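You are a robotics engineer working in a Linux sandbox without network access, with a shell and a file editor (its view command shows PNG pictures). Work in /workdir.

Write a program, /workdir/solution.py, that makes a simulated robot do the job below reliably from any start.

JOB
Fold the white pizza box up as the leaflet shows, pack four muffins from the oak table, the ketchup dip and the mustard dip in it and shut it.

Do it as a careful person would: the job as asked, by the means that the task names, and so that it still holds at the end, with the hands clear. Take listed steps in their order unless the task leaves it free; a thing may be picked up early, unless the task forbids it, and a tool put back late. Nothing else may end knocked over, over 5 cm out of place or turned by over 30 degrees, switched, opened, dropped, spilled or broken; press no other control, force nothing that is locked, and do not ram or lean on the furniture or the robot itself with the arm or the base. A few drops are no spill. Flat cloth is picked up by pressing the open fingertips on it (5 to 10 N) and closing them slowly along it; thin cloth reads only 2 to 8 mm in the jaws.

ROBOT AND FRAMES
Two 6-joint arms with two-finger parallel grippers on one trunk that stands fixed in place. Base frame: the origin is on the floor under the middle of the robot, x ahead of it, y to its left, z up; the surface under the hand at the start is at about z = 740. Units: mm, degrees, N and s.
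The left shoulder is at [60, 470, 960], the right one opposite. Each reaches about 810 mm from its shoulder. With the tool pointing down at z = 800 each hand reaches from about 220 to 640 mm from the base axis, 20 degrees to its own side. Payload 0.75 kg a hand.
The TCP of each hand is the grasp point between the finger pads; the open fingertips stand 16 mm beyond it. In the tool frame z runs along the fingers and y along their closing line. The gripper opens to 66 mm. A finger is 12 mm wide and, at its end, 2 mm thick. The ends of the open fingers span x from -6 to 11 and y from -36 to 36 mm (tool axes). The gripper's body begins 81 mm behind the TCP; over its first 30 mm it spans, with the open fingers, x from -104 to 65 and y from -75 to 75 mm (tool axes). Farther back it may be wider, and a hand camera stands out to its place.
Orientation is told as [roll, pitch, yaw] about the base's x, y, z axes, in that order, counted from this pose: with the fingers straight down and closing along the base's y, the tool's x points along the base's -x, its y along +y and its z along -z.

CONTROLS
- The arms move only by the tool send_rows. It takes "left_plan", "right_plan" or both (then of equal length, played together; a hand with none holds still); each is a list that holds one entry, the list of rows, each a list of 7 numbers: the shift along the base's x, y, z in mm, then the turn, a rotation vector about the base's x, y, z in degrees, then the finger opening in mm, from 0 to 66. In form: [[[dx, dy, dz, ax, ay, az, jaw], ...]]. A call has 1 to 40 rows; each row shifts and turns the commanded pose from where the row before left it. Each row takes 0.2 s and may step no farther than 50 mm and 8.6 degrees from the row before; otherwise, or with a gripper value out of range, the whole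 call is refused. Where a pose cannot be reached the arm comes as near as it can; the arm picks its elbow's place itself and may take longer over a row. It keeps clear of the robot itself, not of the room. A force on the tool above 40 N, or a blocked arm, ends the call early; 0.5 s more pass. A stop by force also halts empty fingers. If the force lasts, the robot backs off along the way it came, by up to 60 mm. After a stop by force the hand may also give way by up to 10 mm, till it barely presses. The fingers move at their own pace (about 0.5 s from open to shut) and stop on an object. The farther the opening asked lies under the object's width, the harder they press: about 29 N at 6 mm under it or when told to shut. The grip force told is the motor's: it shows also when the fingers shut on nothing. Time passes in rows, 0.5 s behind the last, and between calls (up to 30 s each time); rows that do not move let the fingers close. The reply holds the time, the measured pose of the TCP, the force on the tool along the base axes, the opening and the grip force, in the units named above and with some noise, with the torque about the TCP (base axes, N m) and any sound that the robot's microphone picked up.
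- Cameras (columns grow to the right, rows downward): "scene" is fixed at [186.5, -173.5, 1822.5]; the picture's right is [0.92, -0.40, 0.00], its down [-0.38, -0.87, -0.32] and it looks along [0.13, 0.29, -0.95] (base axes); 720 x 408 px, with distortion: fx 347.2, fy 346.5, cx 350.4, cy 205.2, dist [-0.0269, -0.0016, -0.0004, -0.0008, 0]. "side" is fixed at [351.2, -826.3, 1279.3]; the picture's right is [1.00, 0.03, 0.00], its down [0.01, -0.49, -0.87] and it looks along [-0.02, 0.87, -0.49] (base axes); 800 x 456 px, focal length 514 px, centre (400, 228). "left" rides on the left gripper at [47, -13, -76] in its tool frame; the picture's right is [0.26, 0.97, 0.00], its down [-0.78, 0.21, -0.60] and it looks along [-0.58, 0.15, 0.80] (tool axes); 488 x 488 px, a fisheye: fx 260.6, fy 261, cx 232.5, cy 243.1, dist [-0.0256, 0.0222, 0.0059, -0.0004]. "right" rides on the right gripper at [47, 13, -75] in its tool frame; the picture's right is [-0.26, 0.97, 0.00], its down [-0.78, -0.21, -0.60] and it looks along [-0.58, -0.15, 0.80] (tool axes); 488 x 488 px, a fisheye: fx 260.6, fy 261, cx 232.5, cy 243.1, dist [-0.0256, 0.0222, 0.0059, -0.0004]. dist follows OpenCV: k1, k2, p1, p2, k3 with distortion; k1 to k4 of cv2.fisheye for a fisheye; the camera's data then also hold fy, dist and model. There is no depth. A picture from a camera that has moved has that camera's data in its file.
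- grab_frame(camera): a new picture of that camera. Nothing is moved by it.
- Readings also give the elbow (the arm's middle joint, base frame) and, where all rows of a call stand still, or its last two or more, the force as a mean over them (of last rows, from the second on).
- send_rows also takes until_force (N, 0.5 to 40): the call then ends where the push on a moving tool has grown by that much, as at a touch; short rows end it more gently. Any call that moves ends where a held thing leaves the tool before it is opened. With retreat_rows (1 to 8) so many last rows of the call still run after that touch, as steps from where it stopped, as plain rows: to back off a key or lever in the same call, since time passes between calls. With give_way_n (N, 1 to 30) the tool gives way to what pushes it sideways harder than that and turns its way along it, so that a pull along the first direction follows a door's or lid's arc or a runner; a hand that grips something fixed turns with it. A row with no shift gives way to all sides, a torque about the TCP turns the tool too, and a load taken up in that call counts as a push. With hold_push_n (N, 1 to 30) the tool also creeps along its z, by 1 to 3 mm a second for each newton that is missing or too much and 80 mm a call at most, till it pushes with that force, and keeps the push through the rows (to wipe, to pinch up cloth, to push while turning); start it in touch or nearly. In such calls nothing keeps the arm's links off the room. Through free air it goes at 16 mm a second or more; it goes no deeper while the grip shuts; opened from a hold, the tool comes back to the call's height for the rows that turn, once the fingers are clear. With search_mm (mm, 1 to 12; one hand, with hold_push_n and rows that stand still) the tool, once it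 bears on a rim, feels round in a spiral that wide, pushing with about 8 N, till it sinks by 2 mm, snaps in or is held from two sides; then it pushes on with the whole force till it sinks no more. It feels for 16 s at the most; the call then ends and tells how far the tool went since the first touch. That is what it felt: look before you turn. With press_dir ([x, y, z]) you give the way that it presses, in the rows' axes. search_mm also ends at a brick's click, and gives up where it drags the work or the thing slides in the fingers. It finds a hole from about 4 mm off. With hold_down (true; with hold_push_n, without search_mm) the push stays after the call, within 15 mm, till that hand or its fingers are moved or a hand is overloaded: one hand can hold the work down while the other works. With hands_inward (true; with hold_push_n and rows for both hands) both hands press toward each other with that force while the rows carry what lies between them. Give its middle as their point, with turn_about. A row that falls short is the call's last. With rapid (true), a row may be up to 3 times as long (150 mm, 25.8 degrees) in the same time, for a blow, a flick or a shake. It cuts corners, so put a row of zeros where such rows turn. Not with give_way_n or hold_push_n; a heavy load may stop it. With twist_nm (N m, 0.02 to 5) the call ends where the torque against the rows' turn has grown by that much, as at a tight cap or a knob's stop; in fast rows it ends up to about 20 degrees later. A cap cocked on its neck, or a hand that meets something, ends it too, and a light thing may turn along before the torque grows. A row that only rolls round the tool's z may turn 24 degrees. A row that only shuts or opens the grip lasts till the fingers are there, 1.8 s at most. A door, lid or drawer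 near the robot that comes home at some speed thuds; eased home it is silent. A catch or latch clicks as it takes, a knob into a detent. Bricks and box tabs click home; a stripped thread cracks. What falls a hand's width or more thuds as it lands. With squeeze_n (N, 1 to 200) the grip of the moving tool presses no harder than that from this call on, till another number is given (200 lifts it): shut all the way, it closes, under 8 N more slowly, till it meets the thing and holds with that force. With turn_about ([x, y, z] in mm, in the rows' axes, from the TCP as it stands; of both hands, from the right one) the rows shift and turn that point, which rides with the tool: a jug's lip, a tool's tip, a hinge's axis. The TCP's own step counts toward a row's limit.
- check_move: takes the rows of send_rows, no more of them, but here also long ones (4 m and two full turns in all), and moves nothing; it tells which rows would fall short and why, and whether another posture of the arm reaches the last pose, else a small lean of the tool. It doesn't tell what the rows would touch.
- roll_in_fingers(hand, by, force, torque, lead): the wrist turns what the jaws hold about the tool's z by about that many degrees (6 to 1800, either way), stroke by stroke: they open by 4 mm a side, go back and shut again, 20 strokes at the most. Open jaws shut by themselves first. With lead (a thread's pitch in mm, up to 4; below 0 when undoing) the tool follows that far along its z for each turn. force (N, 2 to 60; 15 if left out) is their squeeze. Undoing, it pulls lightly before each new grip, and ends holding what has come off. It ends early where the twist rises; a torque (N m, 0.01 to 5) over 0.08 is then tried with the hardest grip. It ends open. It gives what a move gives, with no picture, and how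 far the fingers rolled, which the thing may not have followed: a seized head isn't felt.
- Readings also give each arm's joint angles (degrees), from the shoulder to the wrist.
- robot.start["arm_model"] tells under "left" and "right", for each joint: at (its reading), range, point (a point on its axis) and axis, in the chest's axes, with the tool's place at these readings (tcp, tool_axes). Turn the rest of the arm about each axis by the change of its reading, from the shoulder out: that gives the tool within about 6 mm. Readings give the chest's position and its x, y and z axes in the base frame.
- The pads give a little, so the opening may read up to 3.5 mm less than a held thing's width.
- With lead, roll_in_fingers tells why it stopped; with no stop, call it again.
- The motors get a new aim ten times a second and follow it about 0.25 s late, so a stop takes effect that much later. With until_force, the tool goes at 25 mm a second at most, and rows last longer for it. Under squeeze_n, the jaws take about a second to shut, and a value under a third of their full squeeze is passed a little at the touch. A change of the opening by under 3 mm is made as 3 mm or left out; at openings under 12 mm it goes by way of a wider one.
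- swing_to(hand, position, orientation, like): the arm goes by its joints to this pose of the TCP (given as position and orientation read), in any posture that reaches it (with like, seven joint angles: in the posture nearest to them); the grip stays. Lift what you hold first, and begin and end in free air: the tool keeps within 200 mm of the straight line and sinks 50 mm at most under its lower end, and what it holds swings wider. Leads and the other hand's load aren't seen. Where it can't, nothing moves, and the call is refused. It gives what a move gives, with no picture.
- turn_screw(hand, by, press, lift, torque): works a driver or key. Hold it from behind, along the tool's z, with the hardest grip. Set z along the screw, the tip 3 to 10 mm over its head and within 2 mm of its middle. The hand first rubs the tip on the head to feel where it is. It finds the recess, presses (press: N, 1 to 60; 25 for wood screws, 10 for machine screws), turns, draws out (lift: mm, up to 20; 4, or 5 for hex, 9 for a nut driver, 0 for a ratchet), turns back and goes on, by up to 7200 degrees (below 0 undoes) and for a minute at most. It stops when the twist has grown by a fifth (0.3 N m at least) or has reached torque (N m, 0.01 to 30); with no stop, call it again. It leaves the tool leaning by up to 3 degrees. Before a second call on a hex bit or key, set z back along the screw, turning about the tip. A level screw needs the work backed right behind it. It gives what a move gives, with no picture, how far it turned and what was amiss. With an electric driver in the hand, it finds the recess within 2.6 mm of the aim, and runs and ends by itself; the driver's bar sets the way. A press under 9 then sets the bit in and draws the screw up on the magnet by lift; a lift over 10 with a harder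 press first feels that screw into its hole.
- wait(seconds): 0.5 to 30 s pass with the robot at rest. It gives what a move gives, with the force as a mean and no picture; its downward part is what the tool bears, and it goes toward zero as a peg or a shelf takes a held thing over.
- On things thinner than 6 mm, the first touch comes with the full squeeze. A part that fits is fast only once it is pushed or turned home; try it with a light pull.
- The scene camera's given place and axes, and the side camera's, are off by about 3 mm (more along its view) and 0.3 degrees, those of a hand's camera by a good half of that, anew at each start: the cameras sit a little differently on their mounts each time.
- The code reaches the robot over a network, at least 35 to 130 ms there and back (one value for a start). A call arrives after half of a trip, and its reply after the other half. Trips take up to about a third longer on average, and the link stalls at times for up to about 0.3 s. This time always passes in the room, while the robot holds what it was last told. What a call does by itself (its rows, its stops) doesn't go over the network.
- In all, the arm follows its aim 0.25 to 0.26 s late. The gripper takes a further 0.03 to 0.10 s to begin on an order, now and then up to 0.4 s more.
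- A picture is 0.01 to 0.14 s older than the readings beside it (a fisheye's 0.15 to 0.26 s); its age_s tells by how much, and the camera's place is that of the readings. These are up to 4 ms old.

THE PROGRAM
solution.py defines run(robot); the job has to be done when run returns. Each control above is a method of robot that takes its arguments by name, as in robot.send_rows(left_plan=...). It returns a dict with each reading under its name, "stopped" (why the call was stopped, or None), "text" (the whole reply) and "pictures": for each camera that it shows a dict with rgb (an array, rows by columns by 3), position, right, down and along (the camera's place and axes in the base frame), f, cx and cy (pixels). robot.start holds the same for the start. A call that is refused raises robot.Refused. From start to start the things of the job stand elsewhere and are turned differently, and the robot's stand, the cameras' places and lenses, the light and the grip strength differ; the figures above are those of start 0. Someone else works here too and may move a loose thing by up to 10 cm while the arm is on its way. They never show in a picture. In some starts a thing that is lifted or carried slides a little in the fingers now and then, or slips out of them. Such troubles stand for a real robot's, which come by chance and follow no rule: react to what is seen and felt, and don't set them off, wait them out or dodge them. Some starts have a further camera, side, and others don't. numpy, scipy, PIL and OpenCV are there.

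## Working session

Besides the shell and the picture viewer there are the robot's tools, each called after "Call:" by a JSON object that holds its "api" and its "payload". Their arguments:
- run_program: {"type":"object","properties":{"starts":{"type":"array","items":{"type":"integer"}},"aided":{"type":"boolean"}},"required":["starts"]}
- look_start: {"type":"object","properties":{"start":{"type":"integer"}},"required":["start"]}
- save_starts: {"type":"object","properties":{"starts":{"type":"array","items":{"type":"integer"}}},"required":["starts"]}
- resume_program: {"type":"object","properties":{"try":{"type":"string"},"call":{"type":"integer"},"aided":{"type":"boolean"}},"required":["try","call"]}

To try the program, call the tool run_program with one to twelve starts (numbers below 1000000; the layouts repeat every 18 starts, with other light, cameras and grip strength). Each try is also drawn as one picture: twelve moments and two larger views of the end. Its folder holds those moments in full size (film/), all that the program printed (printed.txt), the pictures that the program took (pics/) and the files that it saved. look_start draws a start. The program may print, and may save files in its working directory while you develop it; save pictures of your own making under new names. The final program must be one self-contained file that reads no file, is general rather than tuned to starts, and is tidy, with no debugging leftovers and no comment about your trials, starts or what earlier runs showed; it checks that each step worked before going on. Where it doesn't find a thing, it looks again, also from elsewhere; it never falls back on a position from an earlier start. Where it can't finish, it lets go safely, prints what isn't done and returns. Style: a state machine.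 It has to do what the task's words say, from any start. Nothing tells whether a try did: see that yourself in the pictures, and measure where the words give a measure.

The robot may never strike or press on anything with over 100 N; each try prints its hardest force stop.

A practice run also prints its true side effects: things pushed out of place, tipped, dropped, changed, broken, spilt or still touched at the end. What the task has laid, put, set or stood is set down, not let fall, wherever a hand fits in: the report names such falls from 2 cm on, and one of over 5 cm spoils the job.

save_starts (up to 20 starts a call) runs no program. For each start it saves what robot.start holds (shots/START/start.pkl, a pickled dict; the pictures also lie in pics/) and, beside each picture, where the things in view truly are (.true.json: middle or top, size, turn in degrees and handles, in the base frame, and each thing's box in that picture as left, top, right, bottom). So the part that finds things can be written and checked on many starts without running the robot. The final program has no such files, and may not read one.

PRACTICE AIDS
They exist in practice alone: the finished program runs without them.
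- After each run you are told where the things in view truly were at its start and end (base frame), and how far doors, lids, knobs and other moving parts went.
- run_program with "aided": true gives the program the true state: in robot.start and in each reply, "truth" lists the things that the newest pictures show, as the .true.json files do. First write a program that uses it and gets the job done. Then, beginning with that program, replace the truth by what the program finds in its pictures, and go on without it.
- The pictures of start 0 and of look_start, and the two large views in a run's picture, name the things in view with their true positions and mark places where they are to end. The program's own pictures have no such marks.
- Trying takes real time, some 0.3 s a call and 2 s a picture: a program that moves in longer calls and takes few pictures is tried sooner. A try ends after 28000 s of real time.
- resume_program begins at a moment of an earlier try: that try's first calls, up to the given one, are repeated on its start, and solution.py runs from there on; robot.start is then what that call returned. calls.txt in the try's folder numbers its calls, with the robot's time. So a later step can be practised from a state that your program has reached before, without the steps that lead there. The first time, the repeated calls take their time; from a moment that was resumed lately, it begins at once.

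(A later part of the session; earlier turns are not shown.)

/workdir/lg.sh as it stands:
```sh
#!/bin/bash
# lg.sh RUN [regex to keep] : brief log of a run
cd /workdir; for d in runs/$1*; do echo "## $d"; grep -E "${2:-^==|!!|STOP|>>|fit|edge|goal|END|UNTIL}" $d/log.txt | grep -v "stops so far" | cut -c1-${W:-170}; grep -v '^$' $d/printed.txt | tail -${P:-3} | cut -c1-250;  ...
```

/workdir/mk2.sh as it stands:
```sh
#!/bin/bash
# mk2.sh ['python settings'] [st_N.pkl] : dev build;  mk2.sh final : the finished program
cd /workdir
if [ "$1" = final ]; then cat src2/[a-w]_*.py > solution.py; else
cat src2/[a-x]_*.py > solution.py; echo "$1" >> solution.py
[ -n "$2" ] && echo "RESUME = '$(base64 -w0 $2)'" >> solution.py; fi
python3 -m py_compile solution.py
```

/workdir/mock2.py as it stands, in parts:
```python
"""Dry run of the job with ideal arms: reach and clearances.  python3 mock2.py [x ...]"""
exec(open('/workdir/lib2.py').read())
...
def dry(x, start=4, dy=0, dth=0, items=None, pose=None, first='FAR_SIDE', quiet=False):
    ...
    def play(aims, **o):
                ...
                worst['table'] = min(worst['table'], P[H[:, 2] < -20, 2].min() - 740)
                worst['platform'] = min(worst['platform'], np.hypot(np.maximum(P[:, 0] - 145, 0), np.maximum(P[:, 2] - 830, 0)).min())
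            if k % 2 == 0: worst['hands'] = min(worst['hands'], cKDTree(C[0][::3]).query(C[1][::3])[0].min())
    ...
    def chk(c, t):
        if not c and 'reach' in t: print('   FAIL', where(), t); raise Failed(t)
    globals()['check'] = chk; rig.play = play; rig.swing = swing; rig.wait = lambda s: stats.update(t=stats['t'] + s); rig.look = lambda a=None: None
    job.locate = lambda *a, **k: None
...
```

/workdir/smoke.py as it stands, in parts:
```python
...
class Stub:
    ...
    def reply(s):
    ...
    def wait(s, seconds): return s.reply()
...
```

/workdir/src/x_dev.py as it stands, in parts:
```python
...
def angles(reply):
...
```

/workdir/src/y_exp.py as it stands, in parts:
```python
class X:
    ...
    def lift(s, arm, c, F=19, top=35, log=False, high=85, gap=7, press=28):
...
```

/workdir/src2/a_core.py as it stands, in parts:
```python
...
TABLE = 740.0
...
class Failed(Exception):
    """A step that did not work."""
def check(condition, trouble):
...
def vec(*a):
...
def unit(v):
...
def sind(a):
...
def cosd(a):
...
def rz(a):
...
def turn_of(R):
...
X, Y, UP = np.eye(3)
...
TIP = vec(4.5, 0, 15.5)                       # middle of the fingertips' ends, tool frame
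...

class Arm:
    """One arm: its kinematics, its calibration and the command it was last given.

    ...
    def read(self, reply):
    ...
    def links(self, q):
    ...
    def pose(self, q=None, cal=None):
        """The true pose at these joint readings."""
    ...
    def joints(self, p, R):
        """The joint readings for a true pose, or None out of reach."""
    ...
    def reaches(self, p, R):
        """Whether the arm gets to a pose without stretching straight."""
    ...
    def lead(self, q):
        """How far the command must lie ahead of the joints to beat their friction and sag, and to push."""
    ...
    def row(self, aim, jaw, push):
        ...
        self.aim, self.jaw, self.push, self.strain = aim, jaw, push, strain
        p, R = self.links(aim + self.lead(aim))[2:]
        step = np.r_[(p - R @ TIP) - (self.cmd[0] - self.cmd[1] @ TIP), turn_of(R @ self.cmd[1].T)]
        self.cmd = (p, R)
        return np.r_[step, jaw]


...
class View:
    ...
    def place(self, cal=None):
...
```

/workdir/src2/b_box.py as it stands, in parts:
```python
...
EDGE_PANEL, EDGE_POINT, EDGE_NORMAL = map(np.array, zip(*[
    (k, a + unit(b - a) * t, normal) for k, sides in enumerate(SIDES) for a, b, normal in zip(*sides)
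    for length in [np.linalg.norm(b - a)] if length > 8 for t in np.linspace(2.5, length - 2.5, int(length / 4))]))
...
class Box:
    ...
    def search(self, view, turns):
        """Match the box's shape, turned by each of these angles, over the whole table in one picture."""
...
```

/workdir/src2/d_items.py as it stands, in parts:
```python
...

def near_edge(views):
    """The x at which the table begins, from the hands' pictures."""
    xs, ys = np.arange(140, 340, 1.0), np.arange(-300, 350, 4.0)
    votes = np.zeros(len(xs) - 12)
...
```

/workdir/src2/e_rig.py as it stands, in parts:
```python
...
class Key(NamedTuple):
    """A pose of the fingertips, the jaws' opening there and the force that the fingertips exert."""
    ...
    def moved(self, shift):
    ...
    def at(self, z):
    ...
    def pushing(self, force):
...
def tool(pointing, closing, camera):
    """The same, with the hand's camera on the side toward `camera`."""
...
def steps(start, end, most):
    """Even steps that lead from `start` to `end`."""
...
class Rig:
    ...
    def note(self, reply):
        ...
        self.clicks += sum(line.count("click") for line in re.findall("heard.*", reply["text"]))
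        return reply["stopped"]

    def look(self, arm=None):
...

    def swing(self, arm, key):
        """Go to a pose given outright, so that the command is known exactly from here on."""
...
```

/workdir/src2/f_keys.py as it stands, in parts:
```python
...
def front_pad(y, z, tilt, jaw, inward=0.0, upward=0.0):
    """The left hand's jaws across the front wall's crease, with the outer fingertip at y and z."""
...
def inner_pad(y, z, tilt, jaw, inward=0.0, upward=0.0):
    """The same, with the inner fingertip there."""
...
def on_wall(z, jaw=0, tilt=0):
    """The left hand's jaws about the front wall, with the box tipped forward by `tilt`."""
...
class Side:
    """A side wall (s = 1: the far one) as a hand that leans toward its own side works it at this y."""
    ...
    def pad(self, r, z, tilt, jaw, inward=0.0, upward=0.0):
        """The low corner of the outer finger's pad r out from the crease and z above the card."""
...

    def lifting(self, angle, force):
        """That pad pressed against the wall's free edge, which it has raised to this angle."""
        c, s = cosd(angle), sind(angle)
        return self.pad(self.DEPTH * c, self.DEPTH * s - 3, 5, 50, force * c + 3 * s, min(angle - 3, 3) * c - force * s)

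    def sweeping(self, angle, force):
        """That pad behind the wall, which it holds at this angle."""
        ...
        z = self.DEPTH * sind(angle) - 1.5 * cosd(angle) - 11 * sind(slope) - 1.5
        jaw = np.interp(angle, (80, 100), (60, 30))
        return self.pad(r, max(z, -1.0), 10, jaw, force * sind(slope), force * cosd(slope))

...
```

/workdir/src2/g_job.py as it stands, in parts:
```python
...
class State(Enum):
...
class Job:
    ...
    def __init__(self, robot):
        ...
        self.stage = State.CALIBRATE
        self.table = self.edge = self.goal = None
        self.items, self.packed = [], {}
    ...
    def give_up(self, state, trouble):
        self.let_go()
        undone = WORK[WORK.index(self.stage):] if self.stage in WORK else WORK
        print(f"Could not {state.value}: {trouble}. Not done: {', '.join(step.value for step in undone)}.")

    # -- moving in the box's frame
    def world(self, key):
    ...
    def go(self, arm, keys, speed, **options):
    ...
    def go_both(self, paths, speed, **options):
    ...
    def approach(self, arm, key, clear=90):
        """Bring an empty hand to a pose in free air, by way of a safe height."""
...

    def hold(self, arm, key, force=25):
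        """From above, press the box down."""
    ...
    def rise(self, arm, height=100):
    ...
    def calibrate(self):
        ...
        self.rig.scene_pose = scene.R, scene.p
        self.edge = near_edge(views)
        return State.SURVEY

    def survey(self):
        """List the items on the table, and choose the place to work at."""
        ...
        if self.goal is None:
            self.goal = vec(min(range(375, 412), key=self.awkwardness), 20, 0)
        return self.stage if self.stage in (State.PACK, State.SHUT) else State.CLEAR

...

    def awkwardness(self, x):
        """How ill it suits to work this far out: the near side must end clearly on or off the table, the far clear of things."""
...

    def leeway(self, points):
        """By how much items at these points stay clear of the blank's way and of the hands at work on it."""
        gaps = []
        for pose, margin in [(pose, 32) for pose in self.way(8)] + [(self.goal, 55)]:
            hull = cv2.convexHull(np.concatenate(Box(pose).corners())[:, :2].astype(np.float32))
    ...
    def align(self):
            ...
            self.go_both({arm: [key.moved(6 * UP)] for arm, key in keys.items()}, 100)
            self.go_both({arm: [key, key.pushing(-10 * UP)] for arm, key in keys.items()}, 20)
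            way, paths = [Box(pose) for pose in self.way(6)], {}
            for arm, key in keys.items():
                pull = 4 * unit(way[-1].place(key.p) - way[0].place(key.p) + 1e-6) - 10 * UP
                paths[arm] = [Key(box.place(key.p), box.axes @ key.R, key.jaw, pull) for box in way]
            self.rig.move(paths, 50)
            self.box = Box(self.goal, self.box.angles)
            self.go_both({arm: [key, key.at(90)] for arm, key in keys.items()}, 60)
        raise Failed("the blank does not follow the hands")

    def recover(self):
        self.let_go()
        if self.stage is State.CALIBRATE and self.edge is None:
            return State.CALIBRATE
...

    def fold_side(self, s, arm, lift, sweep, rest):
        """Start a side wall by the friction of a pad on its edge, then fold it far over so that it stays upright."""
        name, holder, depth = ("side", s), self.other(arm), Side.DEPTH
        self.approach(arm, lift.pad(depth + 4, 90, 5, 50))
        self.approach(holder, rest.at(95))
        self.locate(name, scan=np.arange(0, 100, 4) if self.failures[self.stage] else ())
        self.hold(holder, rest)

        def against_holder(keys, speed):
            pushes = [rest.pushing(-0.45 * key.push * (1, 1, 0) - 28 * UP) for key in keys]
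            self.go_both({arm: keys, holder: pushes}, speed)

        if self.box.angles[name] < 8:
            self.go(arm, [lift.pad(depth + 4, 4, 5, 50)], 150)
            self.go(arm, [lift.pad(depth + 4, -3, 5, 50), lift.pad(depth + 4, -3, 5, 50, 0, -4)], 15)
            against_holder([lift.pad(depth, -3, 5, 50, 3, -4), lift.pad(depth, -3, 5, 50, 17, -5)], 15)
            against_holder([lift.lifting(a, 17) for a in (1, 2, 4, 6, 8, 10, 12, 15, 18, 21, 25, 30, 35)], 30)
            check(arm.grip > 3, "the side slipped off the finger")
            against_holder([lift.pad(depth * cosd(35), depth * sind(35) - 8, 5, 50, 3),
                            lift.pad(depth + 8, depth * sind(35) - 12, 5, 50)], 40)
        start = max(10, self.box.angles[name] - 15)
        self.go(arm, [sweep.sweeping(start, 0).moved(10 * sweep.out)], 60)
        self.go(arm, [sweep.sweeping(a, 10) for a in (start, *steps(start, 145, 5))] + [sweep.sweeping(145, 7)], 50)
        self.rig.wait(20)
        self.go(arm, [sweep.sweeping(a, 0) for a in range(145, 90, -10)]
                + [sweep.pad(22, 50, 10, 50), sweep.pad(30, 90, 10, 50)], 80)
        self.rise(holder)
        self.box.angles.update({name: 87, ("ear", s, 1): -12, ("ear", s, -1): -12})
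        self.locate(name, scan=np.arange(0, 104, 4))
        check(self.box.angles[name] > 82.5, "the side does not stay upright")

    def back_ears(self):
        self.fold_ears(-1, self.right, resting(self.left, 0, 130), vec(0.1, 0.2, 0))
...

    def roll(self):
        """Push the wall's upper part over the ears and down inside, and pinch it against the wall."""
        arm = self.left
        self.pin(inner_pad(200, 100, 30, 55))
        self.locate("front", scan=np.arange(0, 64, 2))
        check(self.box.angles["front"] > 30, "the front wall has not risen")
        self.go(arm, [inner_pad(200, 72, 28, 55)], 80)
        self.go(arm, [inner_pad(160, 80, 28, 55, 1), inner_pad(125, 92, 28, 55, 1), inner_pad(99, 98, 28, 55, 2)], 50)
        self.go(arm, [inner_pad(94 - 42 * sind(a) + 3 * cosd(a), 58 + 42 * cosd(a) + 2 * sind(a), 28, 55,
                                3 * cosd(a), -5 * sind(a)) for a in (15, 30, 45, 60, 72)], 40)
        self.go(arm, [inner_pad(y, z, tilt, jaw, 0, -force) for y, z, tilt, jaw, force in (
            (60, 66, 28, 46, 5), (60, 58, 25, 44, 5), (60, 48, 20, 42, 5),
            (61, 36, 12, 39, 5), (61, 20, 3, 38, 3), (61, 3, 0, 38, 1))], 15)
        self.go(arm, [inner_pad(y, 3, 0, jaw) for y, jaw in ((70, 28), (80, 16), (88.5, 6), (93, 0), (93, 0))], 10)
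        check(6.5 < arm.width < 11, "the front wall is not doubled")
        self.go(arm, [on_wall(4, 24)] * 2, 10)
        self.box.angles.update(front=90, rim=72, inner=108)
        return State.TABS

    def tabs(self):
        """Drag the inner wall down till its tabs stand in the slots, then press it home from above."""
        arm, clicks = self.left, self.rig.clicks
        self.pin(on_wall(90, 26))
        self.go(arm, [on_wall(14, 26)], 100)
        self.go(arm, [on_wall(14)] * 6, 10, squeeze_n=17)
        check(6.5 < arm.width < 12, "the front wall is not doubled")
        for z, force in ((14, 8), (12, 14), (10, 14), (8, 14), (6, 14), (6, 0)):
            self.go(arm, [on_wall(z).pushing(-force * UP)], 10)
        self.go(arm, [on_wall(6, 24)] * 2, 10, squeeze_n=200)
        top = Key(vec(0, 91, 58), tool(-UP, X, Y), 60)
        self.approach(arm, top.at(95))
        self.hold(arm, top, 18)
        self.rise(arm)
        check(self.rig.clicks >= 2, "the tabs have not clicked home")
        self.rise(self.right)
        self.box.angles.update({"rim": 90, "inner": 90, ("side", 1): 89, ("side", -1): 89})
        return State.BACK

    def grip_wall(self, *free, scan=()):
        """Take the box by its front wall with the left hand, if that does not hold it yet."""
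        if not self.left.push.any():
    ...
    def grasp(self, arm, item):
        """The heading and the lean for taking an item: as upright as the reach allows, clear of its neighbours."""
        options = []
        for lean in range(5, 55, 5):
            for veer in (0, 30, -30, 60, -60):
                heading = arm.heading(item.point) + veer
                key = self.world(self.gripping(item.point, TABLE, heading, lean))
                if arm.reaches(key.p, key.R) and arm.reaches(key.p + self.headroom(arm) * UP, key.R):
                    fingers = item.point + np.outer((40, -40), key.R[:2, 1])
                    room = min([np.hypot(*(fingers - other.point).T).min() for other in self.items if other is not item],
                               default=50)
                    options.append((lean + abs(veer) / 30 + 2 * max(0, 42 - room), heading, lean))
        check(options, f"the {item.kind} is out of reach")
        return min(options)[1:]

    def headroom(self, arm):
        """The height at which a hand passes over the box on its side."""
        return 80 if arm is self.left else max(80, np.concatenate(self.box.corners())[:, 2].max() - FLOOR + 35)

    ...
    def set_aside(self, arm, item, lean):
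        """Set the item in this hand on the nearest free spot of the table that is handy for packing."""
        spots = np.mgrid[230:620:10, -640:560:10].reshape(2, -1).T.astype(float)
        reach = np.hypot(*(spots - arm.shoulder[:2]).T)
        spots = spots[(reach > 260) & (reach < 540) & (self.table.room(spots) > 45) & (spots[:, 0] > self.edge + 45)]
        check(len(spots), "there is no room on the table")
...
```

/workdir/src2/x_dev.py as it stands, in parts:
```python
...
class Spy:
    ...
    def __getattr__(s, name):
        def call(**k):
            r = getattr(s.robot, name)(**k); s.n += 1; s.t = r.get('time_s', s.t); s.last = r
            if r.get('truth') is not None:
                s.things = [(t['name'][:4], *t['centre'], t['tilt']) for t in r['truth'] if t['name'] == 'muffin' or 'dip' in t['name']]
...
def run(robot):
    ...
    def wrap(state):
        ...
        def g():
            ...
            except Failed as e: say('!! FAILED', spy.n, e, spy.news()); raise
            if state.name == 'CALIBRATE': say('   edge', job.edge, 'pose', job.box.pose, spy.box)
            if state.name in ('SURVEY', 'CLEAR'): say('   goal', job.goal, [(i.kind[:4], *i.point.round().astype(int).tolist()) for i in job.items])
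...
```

```bash
cd /workdir
python3 - <<'E'
import re
def sub(f, a, b, n=1):
    s = open(f).read(); assert s.count(a) >= 1, (f, a[:60]); open(f, 'w').write(s.replace(a, b) if n == 0 else s.replace(a, b, n))
G, R, K, D = 'src2/g_job.py', 'src2/e_rig.py', 'src2/f_keys.py', 'src2/d_items.py'
sub(R, '''        return reply["stopped"]
''', '''        short = re.search(".*out of reach.*", reply["text"])
        return reply["stopped"] or short and short.group()
''')
sub(R, '''    def swing(self, arm, key):''', '''    def allows(self, arm, key):
        """Whether a hand gets to a pose with room to the robot's own body, both as it truly is and as it is read."""
        if not arm.reaches(key.p, key.R):
            return False
        poses = [(p - vec(6, 0, 6), R) for p, R in (key[:2], arm.links(arm.joints(key.p, key.R))[2:])]
        rows = [[*shift_between(a, b).tolist(), 66] for a, b in zip([arm.cmd, *poses], poses)]
        return "body" not in self.robot.check_move(**{arm.name + "_plan": [rows]})["text"]

    def swing(self, arm, key):''')
sub('src2/a_core.py', '''        p, R = self.links(aim + self.lead(aim))[2:]
        step = np.r_[(p - R @ TIP) - (self.cmd[0] - self.cmd[1] @ TIP), turn_of(R @ self.cmd[1].T)]
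        self.cmd = (p, R)
        return np.r_[step, jaw]
''', '''        before, self.cmd = self.cmd, self.links(aim + self.lead(aim))[2:]
        return np.r_[shift_between(before, self.cmd), jaw]
''')
sub('src2/a_core.py', '''class Arm:
''', '''def shift_between(a, b):
    """The shift and the turn of the TCP between two poses of the fingertips."""
    return np.r_[(b[0] - b[1] @ TIP) - (a[0] - a[1] @ TIP), turn_of(b[1] @ a[1].T)]


class Arm:
''')
s = open(D).read(); open(D, 'w').write(s[:s.index('\n\ndef near_edge')])
sub(K, 'self.DEPTH * s - 3, 5, 50, force', 'self.DEPTH * s - 3, 5, 60, force')
sub(K, '''        jaw = np.interp(angle, (80, 100), (60, 30))
        return self.pad(r, max(z, -1.0), 10, jaw,''', '''        tilt, jaw = np.interp(angle, (15, 40), (5, 10)), np.interp(angle, (80, 100), (60, 30))
        return self.pad(r, max(z, -1.0), tilt, jaw,''')
sub(G, "self.table = self.edge = self.goal = None", "self.table = self.goal = None")
sub(G, "        self.edge = near_edge(views)\n", "")
sub(G, '''            self.goal = vec(min(range(375, 412), key=self.awkwardness), 20, 0)
''', '''            self.goal = self.work_place()
''')
s = open(G).read(); a = s.index('    def awkwardness'); b = s.index('    def leeway')
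s = s[:a] + '''    def work_place(self):
        """A pose for the blank with free table round it, at which the hand has room beside the robot's stand."""
        def awkwardness(box):
            beyond = self.table.room(box.place(EDGE_POINT[EDGE_POINT[:, 0] > 100])[:, :2]).min()
            before = self.table.room(box.place((-153, 0, 0))[:2])
            return abs(box.pose[0] - 405) + 4 * max(0, 20 - beyond) + 2 * max(0, 12 - before)

        key = Side(-1, 0, 20).landing(7, -3)
        for box in sorted((Box((x, 20, 0)) for x in range(387, 430, 3)), key=awkwardness):
            if self.rig.allows(self.right, Key(box.place(key.p), key.R, key.jaw)):
                return box.pose
        raise Failed("there is no place to work at")

    def way(self, shares):
        """The box's poses at these shares of its way to the place of work, turning about the blank's middle."""
        start, end = (Box(pose).place((0, -84, 0))[:2] for pose in (self.box.pose, self.goal))
        for t in shares:
            heading = self.box.pose[2] + t * (self.goal[2] - self.box.pose[2])
            yield vec(*(start + t * (end - start) + rz(heading)[:2, :2] @ (0, 84)), heading)

''' + s[b:]
open(G, 'w').write(s)
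sub(G, "for pose in self.way(8)]", "for pose in self.way(np.linspace(0, 1, 8))]")
sub(G, "key.pushing(-10 * UP)] for arm, key in keys.items()}, 20)", "key.pushing(-18 * UP)] for arm, key in keys.items()}, 20)")
sub(G, "for pose in self.way(6)], {}", "for pose in self.way(np.linspace(0, 1.08, 6))], {}")
sub(G, "pull = 4 * unit(way[-1].place(key.p) - way[0].place(key.p) + 1e-6) - 10 * UP", "pull = 8 * unit(way[-1].place(key.p) - way[0].place(key.p) + 1e-6) - 18 * UP")
sub(G, '''            self.box = Box(self.goal, self.box.angles)
            self.go_both({arm: [key, key.at(90)] for arm, key in keys.items()}, 60)
''', '''            self.box = Box(way[-1].pose, self.box.angles)
            self.go_both({arm: [key, key.at(90)] for arm, key in keys.items()}, 60)
            self.box.pose = self.goal.copy()
''')
sub(G, "if self.stage is State.CALIBRATE and self.edge is None:", "if not self.rig.scene_pose:")
sub(K, '''    def lifting(self, angle, force):''', '''    def landing(self, gap, z, inward=0.0, upward=0.0):
        """That pad upright, `gap` outside the flat wall's free edge."""
        return self.pad(self.DEPTH + gap, z, 5, 60, inward, upward)

    def lifting(self, angle, force):''')
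s = open(G).read(); a = s.index('    def fold_side'); b = s.index('    def back_ears')
s = s[:a] + '''    def fold_side(self, s, arm, lift, sweep, rest):
        """Start a side wall by the friction of a pad on its edge, then fold it far over so that it stays upright."""
        name, holder, again = ("side", s), self.other(arm), self.failures[self.stage]
        self.approach(arm, lift.landing(4, 90))
        self.approach(holder, rest.at(95))
        self.locate(name, scan=np.arange(0, 100, 4) if again else ())
        self.hold(holder, rest)

        def against_holder(keys, speed):
            pushes = [rest.pushing(-0.4 * key.push * (1, 1, 0) - 23 * UP) for key in keys]
            self.go_both({arm: keys, holder: pushes}, speed)

        if self.box.angles[name] < 8:
            self.go(arm, [lift.landing(4, 4)], 150)
            self.go(arm, [lift.landing(4, -3), lift.landing(4, -3, 0, -4)], 15)
            against_holder([lift.landing(0, -3, 3, -4), lift.landing(0, -3, 17, -5)], 15)
            against_holder([lift.lifting(a, 17) for a in (1, 2, 4, 6, 8, 10, 12, 15, 18, 21, 25, 30, 35)], 30)
            check(arm.grip > 3, "the side slipped off the finger")
            against_holder([lift.landing(-10, 25, 3), lift.landing(7, 21)], 40)
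        start = max(10, self.box.angles[name] - 15)
        self.go(arm, [sweep.sweeping(start, 0).moved(8 * sweep.out)], 60)
        self.go(arm, [sweep.sweeping(a, 3) for a in (start, *steps(start, 145, 5))] + [sweep.sweeping(145, 8 + again)], 50)
        self.rig.wait(20)
        self.go(arm, [sweep.sweeping(a, 0) for a in range(145, 90, -10)]
                + [sweep.pad(22, 50, 10, 50), sweep.pad(30, 90, 10, 50)], 80)
        self.rise(holder)
        self.box.angles.update({name: 87, ("ear", s, 1): -12, ("ear", s, -1): -12})
        self.locate(name, ("ear", s, 1), ("ear", s, -1), scan=np.arange(0, 104, 4))
        check(self.box.angles[name] > 83.5, "the side does not stay upright")

''' + s[b:]
open(G, 'w').write(s)
sub(G, "def hold(self, arm, key, force=25):", "def hold(self, arm, key, force=22):")
# roll and tabs
s = open(G).read(); a = s.index('    def roll(self)'); b = s.index('    def grip_wall')
s = s[:a] + '''    def roll(self):
        """Push the wall's upper part over the ears and down inside, and pinch it against the wall."""
        arm, creased = self.left, self.box.angles["rim"] > 0
        self.pin(inner_pad(200, 100, 30, 55))
        self.locate("front", *("rim", "inner") * creased, scan=np.arange(0, 64, 2))
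        check(self.box.angles["front"] > 30, "the front wall has not risen")
        if creased:
            self.go(arm, [front_pad(y, z, tilt, 66, force) for y, z, tilt, force in (
                (200, 36, 50, 0), (150, 36, 50, 0), (130, 42, 45, 1), (110, 44, 38, 1), (99, 44, 30, 2))], 50)
        else:
            self.go(arm, [inner_pad(200, 72, 28, 55)], 80)
            self.go(arm, [inner_pad(y, z, 28, 55, force) for y, z, force in ((160, 80, 1), (125, 92, 1), (99, 98, 2))], 50)
            self.go(arm, [inner_pad(94 - 42 * sind(a) + 3 * cosd(a), 58 + 42 * cosd(a) + 2 * sind(a), 28, 55,
                                    3 * cosd(a), -5 * sind(a)) for a in (15, 30, 45, 60, 72)], 40)
        self.box.angles.update(rim=34, inner=62)
        self.go(arm, [inner_pad(y, z, tilt, jaw, 0, -force) for y, z, tilt, jaw, force in (
            (60, 66, 28, 46, 5), (60, 58, 25, 44, 5), (60, 48, 20, 42, 5),
            (61, 36, 12, 39, 5), (61, 20, 3, 38, 3), (61, 3, 0, 38, 1))], 15)
        self.go(arm, [inner_pad(y, 3, 0, jaw) for y, jaw in ((70, 28), (80, 16), (88.5, 6), (93, 0), (93, 0))], 10)
        check(6.5 < arm.width < 11, "the front wall is not doubled")
        self.go(arm, [on_wall(4, 24)] * 2, 10)
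        return State.TABS

    def tabs(self):
        """Drag the inner wall down till its tabs stand in the slots, then press it home from above."""
        arm, clicks = self.left, self.rig.clicks
        self.go(arm, [on_wall(14, 24)], 30)
        self.rig.swing(arm, self.world(on_wall(14, 24)))
        self.go(arm, [on_wall(14)] * 6, 10, squeeze_n=17)
        check(6.5 < arm.width < 12, "the front wall is not doubled")
        for z, force in ((14, 8), (12, 14), (10, 14), (8, 14), (6, 14), (6, 0)):
            self.go(arm, [on_wall(z).pushing(-force * UP)], 10)
        self.go(arm, [on_wall(6, 24)] * 2, 10, squeeze_n=200)
        top = Key(vec(0, 91, 58), tool(-UP, X, Y), 60)
        self.approach(arm, top.at(95))
        self.hold(arm, top, 18)
        self.rise(arm)
        check(self.rig.clicks >= clicks + 2, "the tabs have not clicked home")
        self.rise(self.right)
        self.box.angles.update({"front": 90, "rim": 90, "inner": 90, ("side", 1): 89, ("side", -1): 89})
        return State.BACK

''' + s[b:]
open(G, 'w').write(s)
sub(G, '''            return State.SURVEY
        return self.stage
''', '''            return State.SURVEY
        return self.stage
''')
sub(G, '''        self.let_go()
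        if not self.rig.scene_pose:''', '''        self.let_go()
        if self.stage is State.TABS:
            self.stage = State.ROLL
        if not self.rig.scene_pose:''')
s = open(G).read(); a = s.index('        options = []\n'); b = s.index('    def headroom')
s = s[:a] + '''        options = []
        for lean in range(0, 55, 5):
            for veer in (0, 30, -30, 60, -60, 90, -90):
                heading = arm.heading(item.point) + veer
                key = self.world(self.gripping(item.point, TABLE, heading, lean))
                if arm.reaches(key.p + self.headroom(arm) * UP, key.R):
                    fingers = item.point + np.outer((40, -40), key.R[:2, 1])
                    room = min([np.hypot(*(fingers - other.point).T).min() for other in self.items if other is not item],
                               default=50)
                    options.append((abs(lean - 5) + abs(veer) / 30 + 2 * max(0, 42 - room), heading, lean, key))
        for _, heading, lean, key in sorted(options, key=lambda option: option[0]):
            if self.rig.allows(arm, key):
                return heading, lean
        raise Failed(f"the {item.kind} is out of reach")

''' + s[b:]
open(G, 'w').write(s)
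sub(G, "spots = np.mgrid[230:620:10", "spots = np.mgrid[270:620:10")
sub(G, " & (spots[:, 0] > self.edge + 45)]", "]")
sub('src2/x_dev.py', "'   edge', job.edge, 'pose'", "'   pose'")
sub('src2/x_dev.py', "            if r.get('truth') is not None:", "            if name == 'check_move': return r\n            if r.get('truth') is not None:")
sub('mock2.py', "rig.look = lambda a=None: None", "rig.look = lambda a=None: None; rig.allows = lambda a, k: a.reaches(k.p, k.R)")
sub('mock2.py', "P[:, 0] - 145", "P[:, 0] - 172")
E
grep -n "def tabs" -B2 -A16 src/y_exp.py | cut -c1-250; cat smoke.py | cut -c1-200
```

```text
"""Runs solution.py against a stub that replays run 022's pictures: catches plain bugs."""
import pickle, os, glob, json, cv2, numpy as np
from scipy.spatial.transform import Rotation
os.makedirs('/workdir/tmp/mock', exist_ok=True); src = open('/workdir/solution.py').read(); os.chdir('/workdir/tmp/mock')
G = {}; exec(compile(src, 'solution.py', 'exec'), G)
st = pickle.load(open('/workdir/shots/4/start.pkl', 'rb')); truth = json.load(open('/workdir/shots/4/pics/000_scene.true.json'))['things']
def pic(f):
    d = json.load(open(f[:-4] + '.json')); d['rgb'] = cv2.imread(f)[..., ::-1]; return d
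class Stub:
    class Refused(Exception): pass
    start = st
    def __init__(s):
        s.r = dict(st, truth=truth); s.k = dict(left=0, right=0); s.pose = {}; s.arm = {n: G['Arm'](n, st) for n in ('left', 'right')}
        for n in s.arm: s.pose[n] = (np.array(st[n + '_position']), s.arm[n].read_R)
    def reply(s):
        for n, (p, R) in s.pose.items():
            q = s.arm[n].solve(p + R @ G['TIP'], R)
            if q is not None: s.r.update({n + '_position': p, n + '_orientation': Rotation.from_matrix(R @ G['DOWN']).as_euler('xyz', degrees=True), n + '_joint angles': np.insert(q, 2, 0)})
        s.r['text'] = ''; return dict(s.r)
    def send_rows(s, **k):
        json.dumps(k)
        for n in s.pose:
            for row in k.get(n + '_plan', [[]])[0]:
                p, R = s.pose[n]; s.pose[n] = (p + row[:3], G['turn'](row[3:6]) @ R); s.r[n + '_width'] = row[6]
        return s.reply()
    def swing_to(s, hand, position, orientation, like):
        s.pose[hand] = (np.array(position), Rotation.from_euler('xyz', orientation, degrees=True).as_matrix() @ G['DOWN']); return s.reply()
    def wait(s, seconds): return s.reply()
    def grab_frame(s, camera):
        fs = sorted(glob.glob(f'/workdir/runs/022_start4/pics/*_{camera}.png'))[1:]
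        if camera != 'scene': s.k[camera] += 1; fs = [fs[min(s.k[camera] - 1, len(fs) - 1)]]
        return dict(s.reply(), pictures={camera: pic(fs[0])})
G['run'](Stub())
if os.path.exists('log.txt'): os.system("grep -v '^ [0-9]* L' log.txt | head -${N:-12} | cut -c1-170; grep -A30 CRASH log.txt | cut -c1-170")
```

```bash
cd /workdir && sed -i 's/^    def wait(s, seconds): return s.reply()/&\n    def check_move(s, **k): json.dumps(k); return dict(text="")/' smoke.py && ./mk2.sh 'VERBOSE = [s.name for s in State]' && timeout 300 python3 smoke.py 2>&1 | tail -2 | cut -c1-100; python3 mock2.py 405 395 2>&1 | cut -c1-150; python3 tmp/t_mock.py 1 2>&1 | tail -20 | cut -c1-150
```

```text
== SURVEY call 70 t 0 
Could not find the muffins and the dips: not found: ketchup. Not done: fold up the far side, fold up
   far_side:1180 fold_side:1208 {'hands': 18}
   far_side:1180 fold_side:1210 {'hands': 18}
   near_side:1184 fold_side:1208 {'hands': 23}
   near_side:1184 fold_side:1210 {'hands': 22}
   wings:1375 bend:1243 approach:990 {'j6': 166}
   wings:1375 bend:1247 {'spin': 212}
405.0 0 0 DONE 187 621
   far_side:1180 fold_side:1208 {'hands': 18}
   far_side:1180 fold_side:1210 {'hands': 18}
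   near_side:1184 fold_side:1207 {'platform': 15}
   near_side:1184 fold_side:1208 {'hands': 23}
   near_side:1184 fold_side:1210 {'hands': 22}
   wings:1375 bend:1243 approach:990 {'j6': 166}
   wings:1375 bend:1247 {'spin': 212}
395.0 0 0 DONE 187 621
10 [('ketc', 320, -520)]
392 0 0 FAR_SIDE 40 52
11 [('muff', 510, 300), ('muff', 270, 300), ('muff', 380, 310), ('ketc', 320, -440)]
392 0 0 FAR_SIDE 24 36
12 [('ketc', 400, -440), ('must', 320, -480)]
   align:1154 {'platform': 10}
   align:1155 {'platform': 4}
   align:1160 {'platform': 4}
392 0 0 FAR_SIDE 16 26
13 [('ketc', 350, -440)]
392 0 0 FAR_SIDE 16 26
14 [('muff', 320, 420)]
392 0 0 FAR_SIDE 24 34
15 [('muff', 460, 310), ('muff', 550, 260)]
   clear:1136 pick:1441 {'platform': 14}
   clear:1136 pick:1442 {'platform': 14}
392 0 0 FAR_SIDE 16 26
16 [('muff', 330, 310)]
392 0 0 FAR_SIDE 16 25
17 [('ketc', 360, -440)]
```

Call:
{"api": "run_program", "payload": {"starts": [4,16], "aided": true}}

```text
start 4: the program ran to its end; ended at 979 s after 472 calls; force stops 0; side effects: sale muffin on the floor; sale muffin was dropped, not set down; sale muffin was dropped, not set down; muffin was let fall 24 cm into its place; picture: runs/067_start4/film.png
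truly, at the start (base frame, mm): white pizza box middle [400.0, 115.0, 741.0], turned 175.0 degrees; muffin middle [606.0, 378.0, 756.0], turned 129.0 degrees; white pizza box inside top [400.0, 113.0, 743.0], turned 175.0 degrees; muffin middle [495.0, 370.0, 756.0], turned 60.0 degrees; muffin middle [330.0, 407.0, 756.0], turned -29.0 degrees; muffin middle [416.0, 418.0, 756.0], turned 14.0 degrees; ketchup dip middle [380.0, -469.0, 755.0], turned 65.0 degrees; mustard dip middle [643.0, -231.0, 755.0], turned -150.0 degrees; white pizza box inner wall middle [417.0, 303.0, 741.0], turned to -0.0 degrees (shut 90.0, open 0.0); white pizza box wall top middle [414.0, 271.0, 741.0], turned to -0.0 degrees (shut 90.0, open 0.0); white pizza box front wall middle [411.0, 240.0, 741.0], turned to -0.0 degrees (shut 90.0, open 0.0); white pizza box right front ear middle [291.0, 247.0, 741.0], turned to -0.0 degrees (shut 90.0, open 0.0); white pizza box right back ear middle [270.0, 3.0, 741.0], turned to 0.0 degrees (shut 90.0, open 0.0); white pizza box right lid wing middle [270.0, -124.0, 741.0], turned to 0.0 degrees (shut 90.0, open 0.0); white pizza box left front ear middle [530.0, 227.0, 741.0], turned to -0.0 degrees (shut 90.0, open 0.0); white pizza box back wall middle [389.0, -10.0, 741.0], turned to -0.0 degrees (shut 90.0, open 0.0)
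truly, at the end (base frame, mm): white pizza box middle [377.0, 19.0, 741.0], turned -177.0 degrees; muffin middle [382.0, 448.0, 756.0], turned 130.0 degrees; white pizza box inside top [377.0, 18.0, 743.0], turned -177.0 degrees; muffin middle [429.0, 59.0, 759.0], turned 81.0 degrees; muffin middle [695.0, 335.0, 17.0], turned 127.0 degrees; muffin middle [330.0, 407.0, 756.0], turned -29.0 degrees; ketchup dip middle [379.0, -18.0, 758.0], turned 68.0 degrees; mustard dip middle [433.0, -14.0, 758.0], turned -169.0 degrees; white pizza box lid flap middle [395.0, -305.0, 849.0], turned to 62.9 degrees (shut 90.0, open 0.0); white pizza box right lid wing middle [302.0, -217.0, 816.0], turned to 88.2 degrees (shut 90.0, open 0.0); white pizza box lid middle [390.0, -216.0, 794.0], turned to -1.0 degrees (shut 90.0, open 0.0)
truly, parts that move: white pizza box inner wall turns from 90 (shut) to 0 (open) degrees: -0 at the start, -0 to 110.3 on the way, 90.1 at the end; white pizza box wall top turns from 90 (shut) to 0 (open) degrees: -0 at the start, -0 to 96.9 on the way, 89.1 at the end; white pizza box front wall turns from 90 (shut) to 0 (open) degrees: -0 at the start, -0.1 to 90.4 on the way, 89.5 at the end; white pizza box right front ear turns from 90 (shut) to 0 (open) degrees: -0 at the start, -12.8 to 149.4 on the way, 89.6 at the end; white pizza box right back ear turns from 90 (shut) to 0 (open) degrees: 0 at the start, -26.1 to 149.2 on the way, 89.1 at the end; white pizza box right lid wing turns from 90 (shut) to 0 (open) degrees: 0 at the start, 0 to 147.5 on the way, 88.2 at the end; white pizza box left front ear turns from 90 (shut) to 0 (open) degrees: -0 at the start, -36 to 149 on the way, 89.6 at the end; white pizza box back wall turns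 from 90 (shut) to 0 (open) degrees: -0 at the start, -1.3 to 90.4 on the way, 21.2 at the end
Could not find the muffins and the dips: not found: muffin. Not done: pack the muffins and the dips, shut the lid.

start 16: the program ran to its end; ended at 697 s after 320 calls; force stops 4, the hardest at 40 N; side effects: sale muffin broken; sale box is still touched; sale box inner is still touched; picture: runs/067_start16/film.png
truly, at the start (base frame, mm): white pizza box middle [460.0, 38.0, 741.0], turned 172.0 degrees; muffin middle [617.0, 272.0, 756.0], turned 129.0 degrees; white pizza box inside top [460.0, 37.0, 743.0], turned 172.0 degrees; muffin middle [265.0, 222.0, 756.0], turned -3.0 degrees; muffin middle [256.0, 363.0, 756.0], turned -19.0 degrees; muffin middle [419.0, 312.0, 756.0], turned 56.0 degrees; ketchup dip middle [356.0, -483.0, 755.0], turned -23.0 degrees; mustard dip middle [440.0, -423.0, 755.0], turned 85.0 degrees; white pizza box inner wall middle [487.0, 225.0, 741.0], turned to -0.0 degrees (shut 90.0, open 0.0); white pizza box right front ear middle [358.0, 177.0, 741.0], turned to -0.0 degrees (shut 90.0, open 0.0); white pizza box wall top middle [482.0, 194.0, 741.0], turned to -0.0 degrees (shut 90.0, open 0.0); white pizza box front wall middle [478.0, 162.0, 741.0], turned to -0.0 degrees (shut 90.0, open 0.0); white pizza box right back ear middle [324.0, -66.0, 741.0], turned to 0.0 degrees (shut 90.0, open 0.0); white pizza box right side middle [341.0, 55.0, 741.0], turned to 0.0 degrees (shut 90.0, open 0.0); white pizza box right lid wing middle [316.0, -193.0, 741.0], turned to 0.0 degrees (shut 90.0, open 0.0); white pizza box back wall middle [442.0, -86.0, 741.0], turned to -0.0 degrees (shut 90.0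, open 0.0)
truly, at the end (base frame, mm): white pizza box middle [406.0, 3.0, 778.0], turned -177.0 degrees; muffin middle [373.0, 33.0, 796.0], turned -5.0 degrees; white pizza box inside top [406.0, 1.0, 779.0], turned -177.0 degrees; muffin middle [256.0, 363.0, 756.0], turned -19.0 degrees; muffin middle [419.0, 312.0, 756.0], turned 56.0 degrees; ketchup dip middle [356.0, -483.0, 755.0], turned -23.0 degrees; mustard dip middle [440.0, -423.0, 755.0], turned 85.0 degrees; muffin middle [617.0, 272.0, 756.0], turned 129.0 degrees; white pizza box front wall middle [402.0, 95.0, 818.0], turned to 90.1 degrees (shut 90.0, open 0.0); white pizza box inner wall middle [403.0, 81.0, 823.0], turned to 127.3 degrees (shut 90.0, open 0.0); white pizza box wall top middle [403.0, 89.0, 848.0], turned to 34.2 degrees (shut 90.0, open 0.0); white pizza box left front ear middle [464.0, 95.0, 816.0], turned to 89.7 degrees (shut 90.0, open 0.0); white pizza box right front ear middle [340.0, 88.0, 819.0], turned to 89.7 degrees (shut 90.0, open 0.0); white pizza box left side middle [499.0, 4.0, 803.0], turned to 89.4 degrees (shut 90.0, open 0.0); white pizza box right side middle [315.0, -6.0, 809.0], turned to 89.0 degrees (shut 90.0, open 0.0); white pizza box left back ear middle [474.0, -90.0, 793.0], turned to 89.1 degrees (shut 90.0, open 0.0)
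truly, parts that move: white pizza box inner wall turns from 90 (shut) to 0 (open) degrees: -0 at the start, -0 to 130 on the way, 127.3 at the end; white pizza box right front ear turns from 90 (shut) to 0 (open) degrees: -0 at the start, -21.1 to 149.2 on the way, 89.7 at the end; white pizza box wall top turns from 90 (shut) to 0 (open) degrees: -0 at the start, -0 to 97.9 on the way, 34.2 at the end; white pizza box front wall turns from 90 (shut) to 0 (open) degrees: -0 at the start, -0.1 to 90.5 on the way, 90.1 at the end; white pizza box right back ear turns from 90 (shut) to 0 (open) degrees: 0 at the start, -20.9 to 148.9 on the way, 88.5 at the end; white pizza box right side turns from 90 (shut) to 0 (open) degrees: 0 at the start, 0 to 143.8 on the way, 89 at the end; white pizza box right lid wing turns from 90 (shut) to 0 (open) degrees: 0 at the start, 0 to 0.5 on the way, 0.4 at the end; white pizza box back wall turns from 90 (shut) to 0 (open) degrees: -0 at the start, -2.1 to 15.2 on the way, 2 at the end
Could not roll the front wall over: the front wall is not doubled. Not done: roll the front wall over, press the tabs into their slots, fold up the back wall, fold in the lid's wings, fold in the lid's flap, pack the muffins and the dips, shut the lid.
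```

```bash
cd /workdir && P=0 W=140 ./lg.sh 067_start4 | head -70
```

```text
## runs/067_start4
== CALIBRATE call 0 t 0 
 fit 3 [400.1 112.3 -4.8] d [0.1 -2.7 0.2] 431/436
== SURVEY call 30 t 67 
 goal [405 20 0] [('muff', 498, 368), ('muff', 334, 405), ('muff', 419, 416), ('muff', 608, 376), ('must', 645, -231), ('ketc', 383, -468)]
== CLEAR call 34 t 70 
 goal [405 20 0] [('muff', 498, 368), ('muff', 334, 405), ('muff', 419, 416), ('muff', 608, 376), ('must', 645, -231), ('ketc', 383, -468)]
== ALIGN call 34 t 70 
 fit 42 [403.6 114.5 -5.1] d [3.6 -0.5 -0.1] 192/192 190/192 357/366
 fit 54 [409.6 23.3 -1.5] d [3.6 0.3 -0.5] 191/191 179/181 338/345
 fit 66 [403.7 17 0.5] d [3.7 0 -0.5] 196/196 196/199 332/339
== FAR_SIDE call 66 t 116 
 fit 74 [403.7 17.2 0.7] d [3.7 0.2 -0.3] sideF 0.6/0.2 181/182 105/105 396/416
 fit 90 [402.2 15.9 0.9] d [3.2 -0.1 -0.1] sideF 88.3/88.7 earFf -17.4/-17.4 earFb -17.3/0.0 150/254 103/103 399/417
== NEAR_SIDE call 90 t 174 
 fit 98 [402.4 15.6 0.9] d [3.4 -0.4 -0.1] sideN 0.0/0.2 170/170 116/116 286/312
 fit 114 [403.6 16.2 1 ] d [3.6 -0.8 -0 ] sideN 86.6/86.9 earNf -12.1/0.0 earNb -12.7/-11.8 159/166 197/199 216/312
== BACK_EARS call 114 t 232 
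 fit 122 [402.9 16.3 0.9] d [2.9 -0.7 -0.1] 238/238 235/237 252/368
== FRONT_EARS call 140 t 336 
 fit 148 [403.1 15.5 0.9] d [3.1 -0.5 -0.1] 279/280 195/197 294/365
== FRONT call 166 t 442 
 fit 174 [403.1 14.9 1 ] d [3.1 -1.1 0 ] front 0.7/0.0 85/86 99/111 332/401
== ROLL call 183 t 476 
 fit 188 [402.9 12.4 0.6] d [2.9 -0.6 -0.4] front 43.3/42.2 97/98 343/401
== TABS call 194 t 497 
 >> 208 heard: click, click
== BACK call 210 t 522 
 fit 218 [403.3 12.7 0.3] d [3.3 0.7 0.3] back -0.3/0.1 49/50 286/332 324/364
 fit 233 [404.6 15.2 0.5] d [2.6 0.2 -0.5] back 35.6/90.4 327/335 318/365
== WINGS call 233 t 588 
 fit 239 [385.2 19.9 -5.9] d [3.2 0.9 0.1] back 34.4/90.4 294/301 319/371
 fit 253 [384.5 20.2 5.3] d [3.5 1.2 -0.7] back 33.3/90.4 306/336 277/359
== FLAP call 261 t 697 
 fit 267 [379.6 19.7 3.3] d [2.6 0.7 0.3] back 32.3/90.4 267/317 273/357
== PACK call 275 t 730 
 fit 281 [379 19.9 3.1] d [2 0.9 0.1] back 24.1/90.4 122/175 108/192 287/372
 fit 298 [379.1 19.3 3.2] d [2.1 0.3 0.2] back 22.2/21.2 101/145 57/58 303/374
 fit 315 [379.1 19.6 3.2] d [2.1 0.6 0.2] back 21.4/21.2 132/185 289/322 318/377
!! FAILED 322 the fingers missed the muffin 
== RECOVER call 322 t 804 
 STOP 323 stopped in row 1 (left hand): the force on the tool changed by as much as was asked; the commanded pose now lies on the row's line
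 fit 332 [379.7 19.9 3.2] d [2.7 0.9 0.2] 318/377
== SURVEY call 332 t 819 
!! FAILED 343 not found: muffin 
== RECOVER call 343 t 829 
 >> 344 heard: thud
 fit 352 [379.7 19.8 3.2] d [2.7 0.8 0.2] 315/377
== SURVEY call 352 t 840 
 goal [405 20 0] [('muff', 498, 368), ('muff', 334, 405), ('muff', 422, 414), ('muff', 385, 445)]
== PACK call 355 t 842 
 fit 361 [379.5 20 3.2] d [2.5 1 0.2] back 21.3/21.2 0/0 292/321 321/377
 fit 378 [380.2 20 3 ] d [3.2 1 0 ] back 21.4/21.2 46/50 278/320 266/373
!! FAILED 385 the fingers missed the muffin 
== RECOVER call 385 t 883 
 STOP 386 stopped in row 1 (left hand): the force on the tool changed by as much as was asked; the commanded pose now lies on the row's line
 fit 395 [379.7 19.9 3.2] d [2.7 0.9 0.2] 328/377
== SURVEY call 395 t 896 
!! FAILED 406 not found: muffin 
== RECOVER call 406 t 906 
 >> 407 heard: thud
 >> 408 heard: thud, thud
 fit 415 [379.6 19.8 3.2] d [2.6 0.8 0.2] 316/377
== SURVEY call 415 t 917 
!! FAILED 426 not found: muffin 
== RECOVER call 426 t 927 
 fit 435 [379.6 19.8 3.3] d [2.6 0.8 0.3] 315/377
== SURVEY call 435 t 938 
!! FAILED 446 not found: muffin 
== RECOVER call 446 t 949 
```

```bash
cd /workdir && awk '/== PACK call 275/,/== SURVEY call 332/' runs/067_start4/log.txt | grep -E " [lr] \[" | cut -c1-120; ls runs/067_start4/pics | tr '\n' ' ' | tail -c 700
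```

```text
 276 L1476 l [-0 240 130] off [1.7 1.2 0.4] w49.0 f0 F[6 -4 -2] 
 283 L1429 r [256 -263 52] off [-0.8 -1.4 -0.2] w65.7 f0 F[4 1 2] 
 287 L1441 r [256 -264 7] off [-1.3 -0.8 -0.8] w65.7 f0 F[-1 0 3] 
 288 L1442 r [256 -264 7] off [0.1 -0.8 -2.7] w46.4 f6 F[-1 1 5] 
 289 L1449 r [59 -36 45] off [-2.1 -0.4 -0.8] w47.1 f8 F[3 3 3] back=21
 290 L1451 r [59 -36 10] off [-0.7 -0.4 2 ] w47.1 f7 F[-5 -8 8] 
 291 L1454 r [59 -36 10] off [-1.5 -1.2 -1.7] w55.1 f0 F[-4 -5 3] 
 292 L1455 r [59 -36 80] off [-0.4 1.5 0.7] w55.1 f0 F[-0 -2 -5] 
 293 L1476 l [-0 240 130] off [0.7 -0.6 1.7] w49.0 f0 F[1 -1 -1] 
 300 L1429 r [-23 -486 51] off [-0.9 -2.8 -0 ] w64.2 f0 F[2 -1 4] 
 304 L1441 r [-25 -487 6] off [-0 -1.1 0.3] w64.2 f0 F[2 -1 4] 
 305 L1442 r [-25 -487 6] off [-1.5 -0.5 -1 ] w46.4 f8 F[-2 0 4] 
 306 L1449 r [1 -36 45] off [-0.7 0.3 -0.7] w46.4 f9 F[-1 1 2] 
 307 L1451 r [1 -36 9] off [-0.8 -0.7 -0.5] w46.4 f8 F[2 2 4] 
 308 L1454 r [1 -36 9] off [-0.9 -0.8 -1 ] w54.3 f0 F[-1 0 3] 
 309 L1455 r [1 -36 80] off [0.2 0.5 0.9] w54.3 f0 F[-1 -1 -5] 
 310 L1476 r [0 -420 230] off [1.1 0.4 -0.2] w60.4 f0 F[-9 4 -0] 
 317 L1429 l [249 343 51] off [-1.8 -0.5 0.9] w64.2 f0 F[1 -1 2] 
 321 L1441 l [250 346 6] off [-2.2 0.7 -1.5] w64.2 f0 F[-3 1 3] 
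 322 L1442 l [250 346 6] off [-2.4 0.8 -3.2] w36.5 f8 F[-11 2 4] 
 323 L1167 l [250 346 10] off [-2.1 1.1 -2 ] w36.9 f4 F[-5 2 2] 
 324 L1167 l [248 347 8] off [1.3 -0.2 -0.2] w44.8 f1 F[2 -1 1] 
 325 L1167 l [241 348 98] off [-1.5 0.9 -7.5] w44.8 f1 F[0 -2 -5] 
 326 L1167 l [241 348 150] off [-1.7 1.5 -5.8] w44.8 f0 F[1 0 -5] 
 327 L1167 r [-0 -420 230] off [-0.2 0 0.3] w66.1 f0 F[-1 0 -0] 
 328 L1167 r [-0 -489 288] off [-0.5 0.8 -3.8] w66.1 f0 F[-7 5 -3] 
 329 L1167 r [-0 -489 288] off [-0.7 0.1 -3.4] w66.1 f0 F[-5 4 -3] 
cene.png 419_left.json 419_left.png 431_scene.json 431_scene.png 434_scene.json 434_scene.png 436_left.json 436_left.png 438_left.json 438_left.png 440_left.json 440_left.png 442_left.json 442_left.png 451_scene.json 451_scene.png 454_scene.json 454_scene.png 456_left.json 456_left.png 458_left.json 458_left.png 460_left.json 460_left.png 462_left.json 462_left.png 471_scene.json 471_scene.png 474_scene.json 474_scene.png 476_left.json 476_left.png 478_left.json 478_left.png 480_left.json 480_left.png 482_left.json 482_left.png 491_scene.json 491_scene.png 494_scene.json 494_scene.png 496_left.json 496_left.png 498_left.json 498_left.png 500_left.json 500_left.png 502_left.json 502_left.png 
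```

```bash
cd /workdir && P=0 W=140 ./lg.sh 067_start16 '^==|!!|STOP|>>|END|goal' | head -40;  awk '/== CLEAR call/,/== ALIGN/' runs/067_start16/log.txt | grep -E " [lr] \[" | cut -c1-120
```

```text
## runs/067_start16
== CALIBRATE call 0 t 0 
== SURVEY call 30 t 61 
 goal [405 20 0] [('muff', 259, 221), ('muff', 412, 312), ('muff', 609, 274), ('muff', 250, 361), ('must', 439, -421), ('ketc', 357, -482)]
== CLEAR call 34 t 64 
 goal [405 20 0] [('muff', 412, 312), ('muff', 609, 274), ('muff', 250, 361), ('must', 439, -421), ('ketc', 357, -482), ('muff', 320, 310)]
== ALIGN call 46 t 84 
== FAR_SIDE call 90 t 139 
== NEAR_SIDE call 114 t 197 
== BACK_EARS call 138 t 253 
== FRONT_EARS call 164 t 355 
== FRONT call 190 t 460 
== ROLL call 207 t 495 
 STOP 216 stopped in row 24 (left hand): the force on the tool passed its limit at 40 N (the readings are from after the stop); the commande
!! FAILED 216 stopped in row 24 (left hand): the force on the tool passed its limit at 40 N (the readings are from after the stop); the comm
== RECOVER call 216 t 511 
== ROLL call 225 t 524 
 STOP 240 stopped in row 27 (left hand): the force on the tool passed its limit at 40 N (the readings are from after the stop); the commande
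!! FAILED 240 stopped in row 27 (left hand): the force on the tool passed its limit at 40 N (the readings are from after the stop); the comm
== RECOVER call 240 t 553 
== ROLL call 249 t 567 
 STOP 264 stopped in row 27 (left hand): the force on the tool passed its limit at 40 N (the readings are from after the stop); the commande
!! FAILED 264 stopped in row 27 (left hand): the force on the tool passed its limit at 40 N (the readings are from after the stop); the comm
== RECOVER call 264 t 596 
== ROLL call 273 t 610 
!! FAILED 289 the front wall is not doubled 
== RECOVER call 289 t 642 
== ROLL call 299 t 656 
!! FAILED 315 the front wall is not doubled 
 STOP 317 stopped in row 6 (left hand): the force on the tool passed its limit at 40 N (the readings are from after the stop); the commanded
END 320 696 s; real 456 [('muff', -33, 30, 53, 9), ('muff', -158, 357, 13, 0), ('muff', 6, 310, 13, 0), ('ketc', -36, -486, 12, 0), ('must',
 36 L1429 l [-219 153 51] off [-0.3 -0.2 1.8] w66.0 f0 F[1 -1 4] 
 40 L1441 l [-217 155 6] off [0.3 2.4 -0.2] w66.0 f0 F[1 0 4] 
 41 L1442 l [-217 155 6] off [-1 2.5 -2.1] w39.2 f2 F[-2 3 4] 
 42 L1449 l [-170 250 45] off [-0.1 1.6 -0.4] w39.2 f2 F[2 -1 3] 
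 43 L1451 l [-170 250 6] off [0.1 2.2 -0.7] w39.2 f2 F[2 0 3] 
 44 L1454 l [-170 250 6] off [-0.8 1.1 -0.8] w47.2 f0 F[-2 0 2] 
 45 L1455 l [-170 250 80] off [1.1 -0.3 0.7] w47.2 f1 F[0 1 -6] 
 46 L1137 l [-170 250 120] off [-0.3 0.6 0.6] w47.2 f1 F[-0 1 -6] 
```

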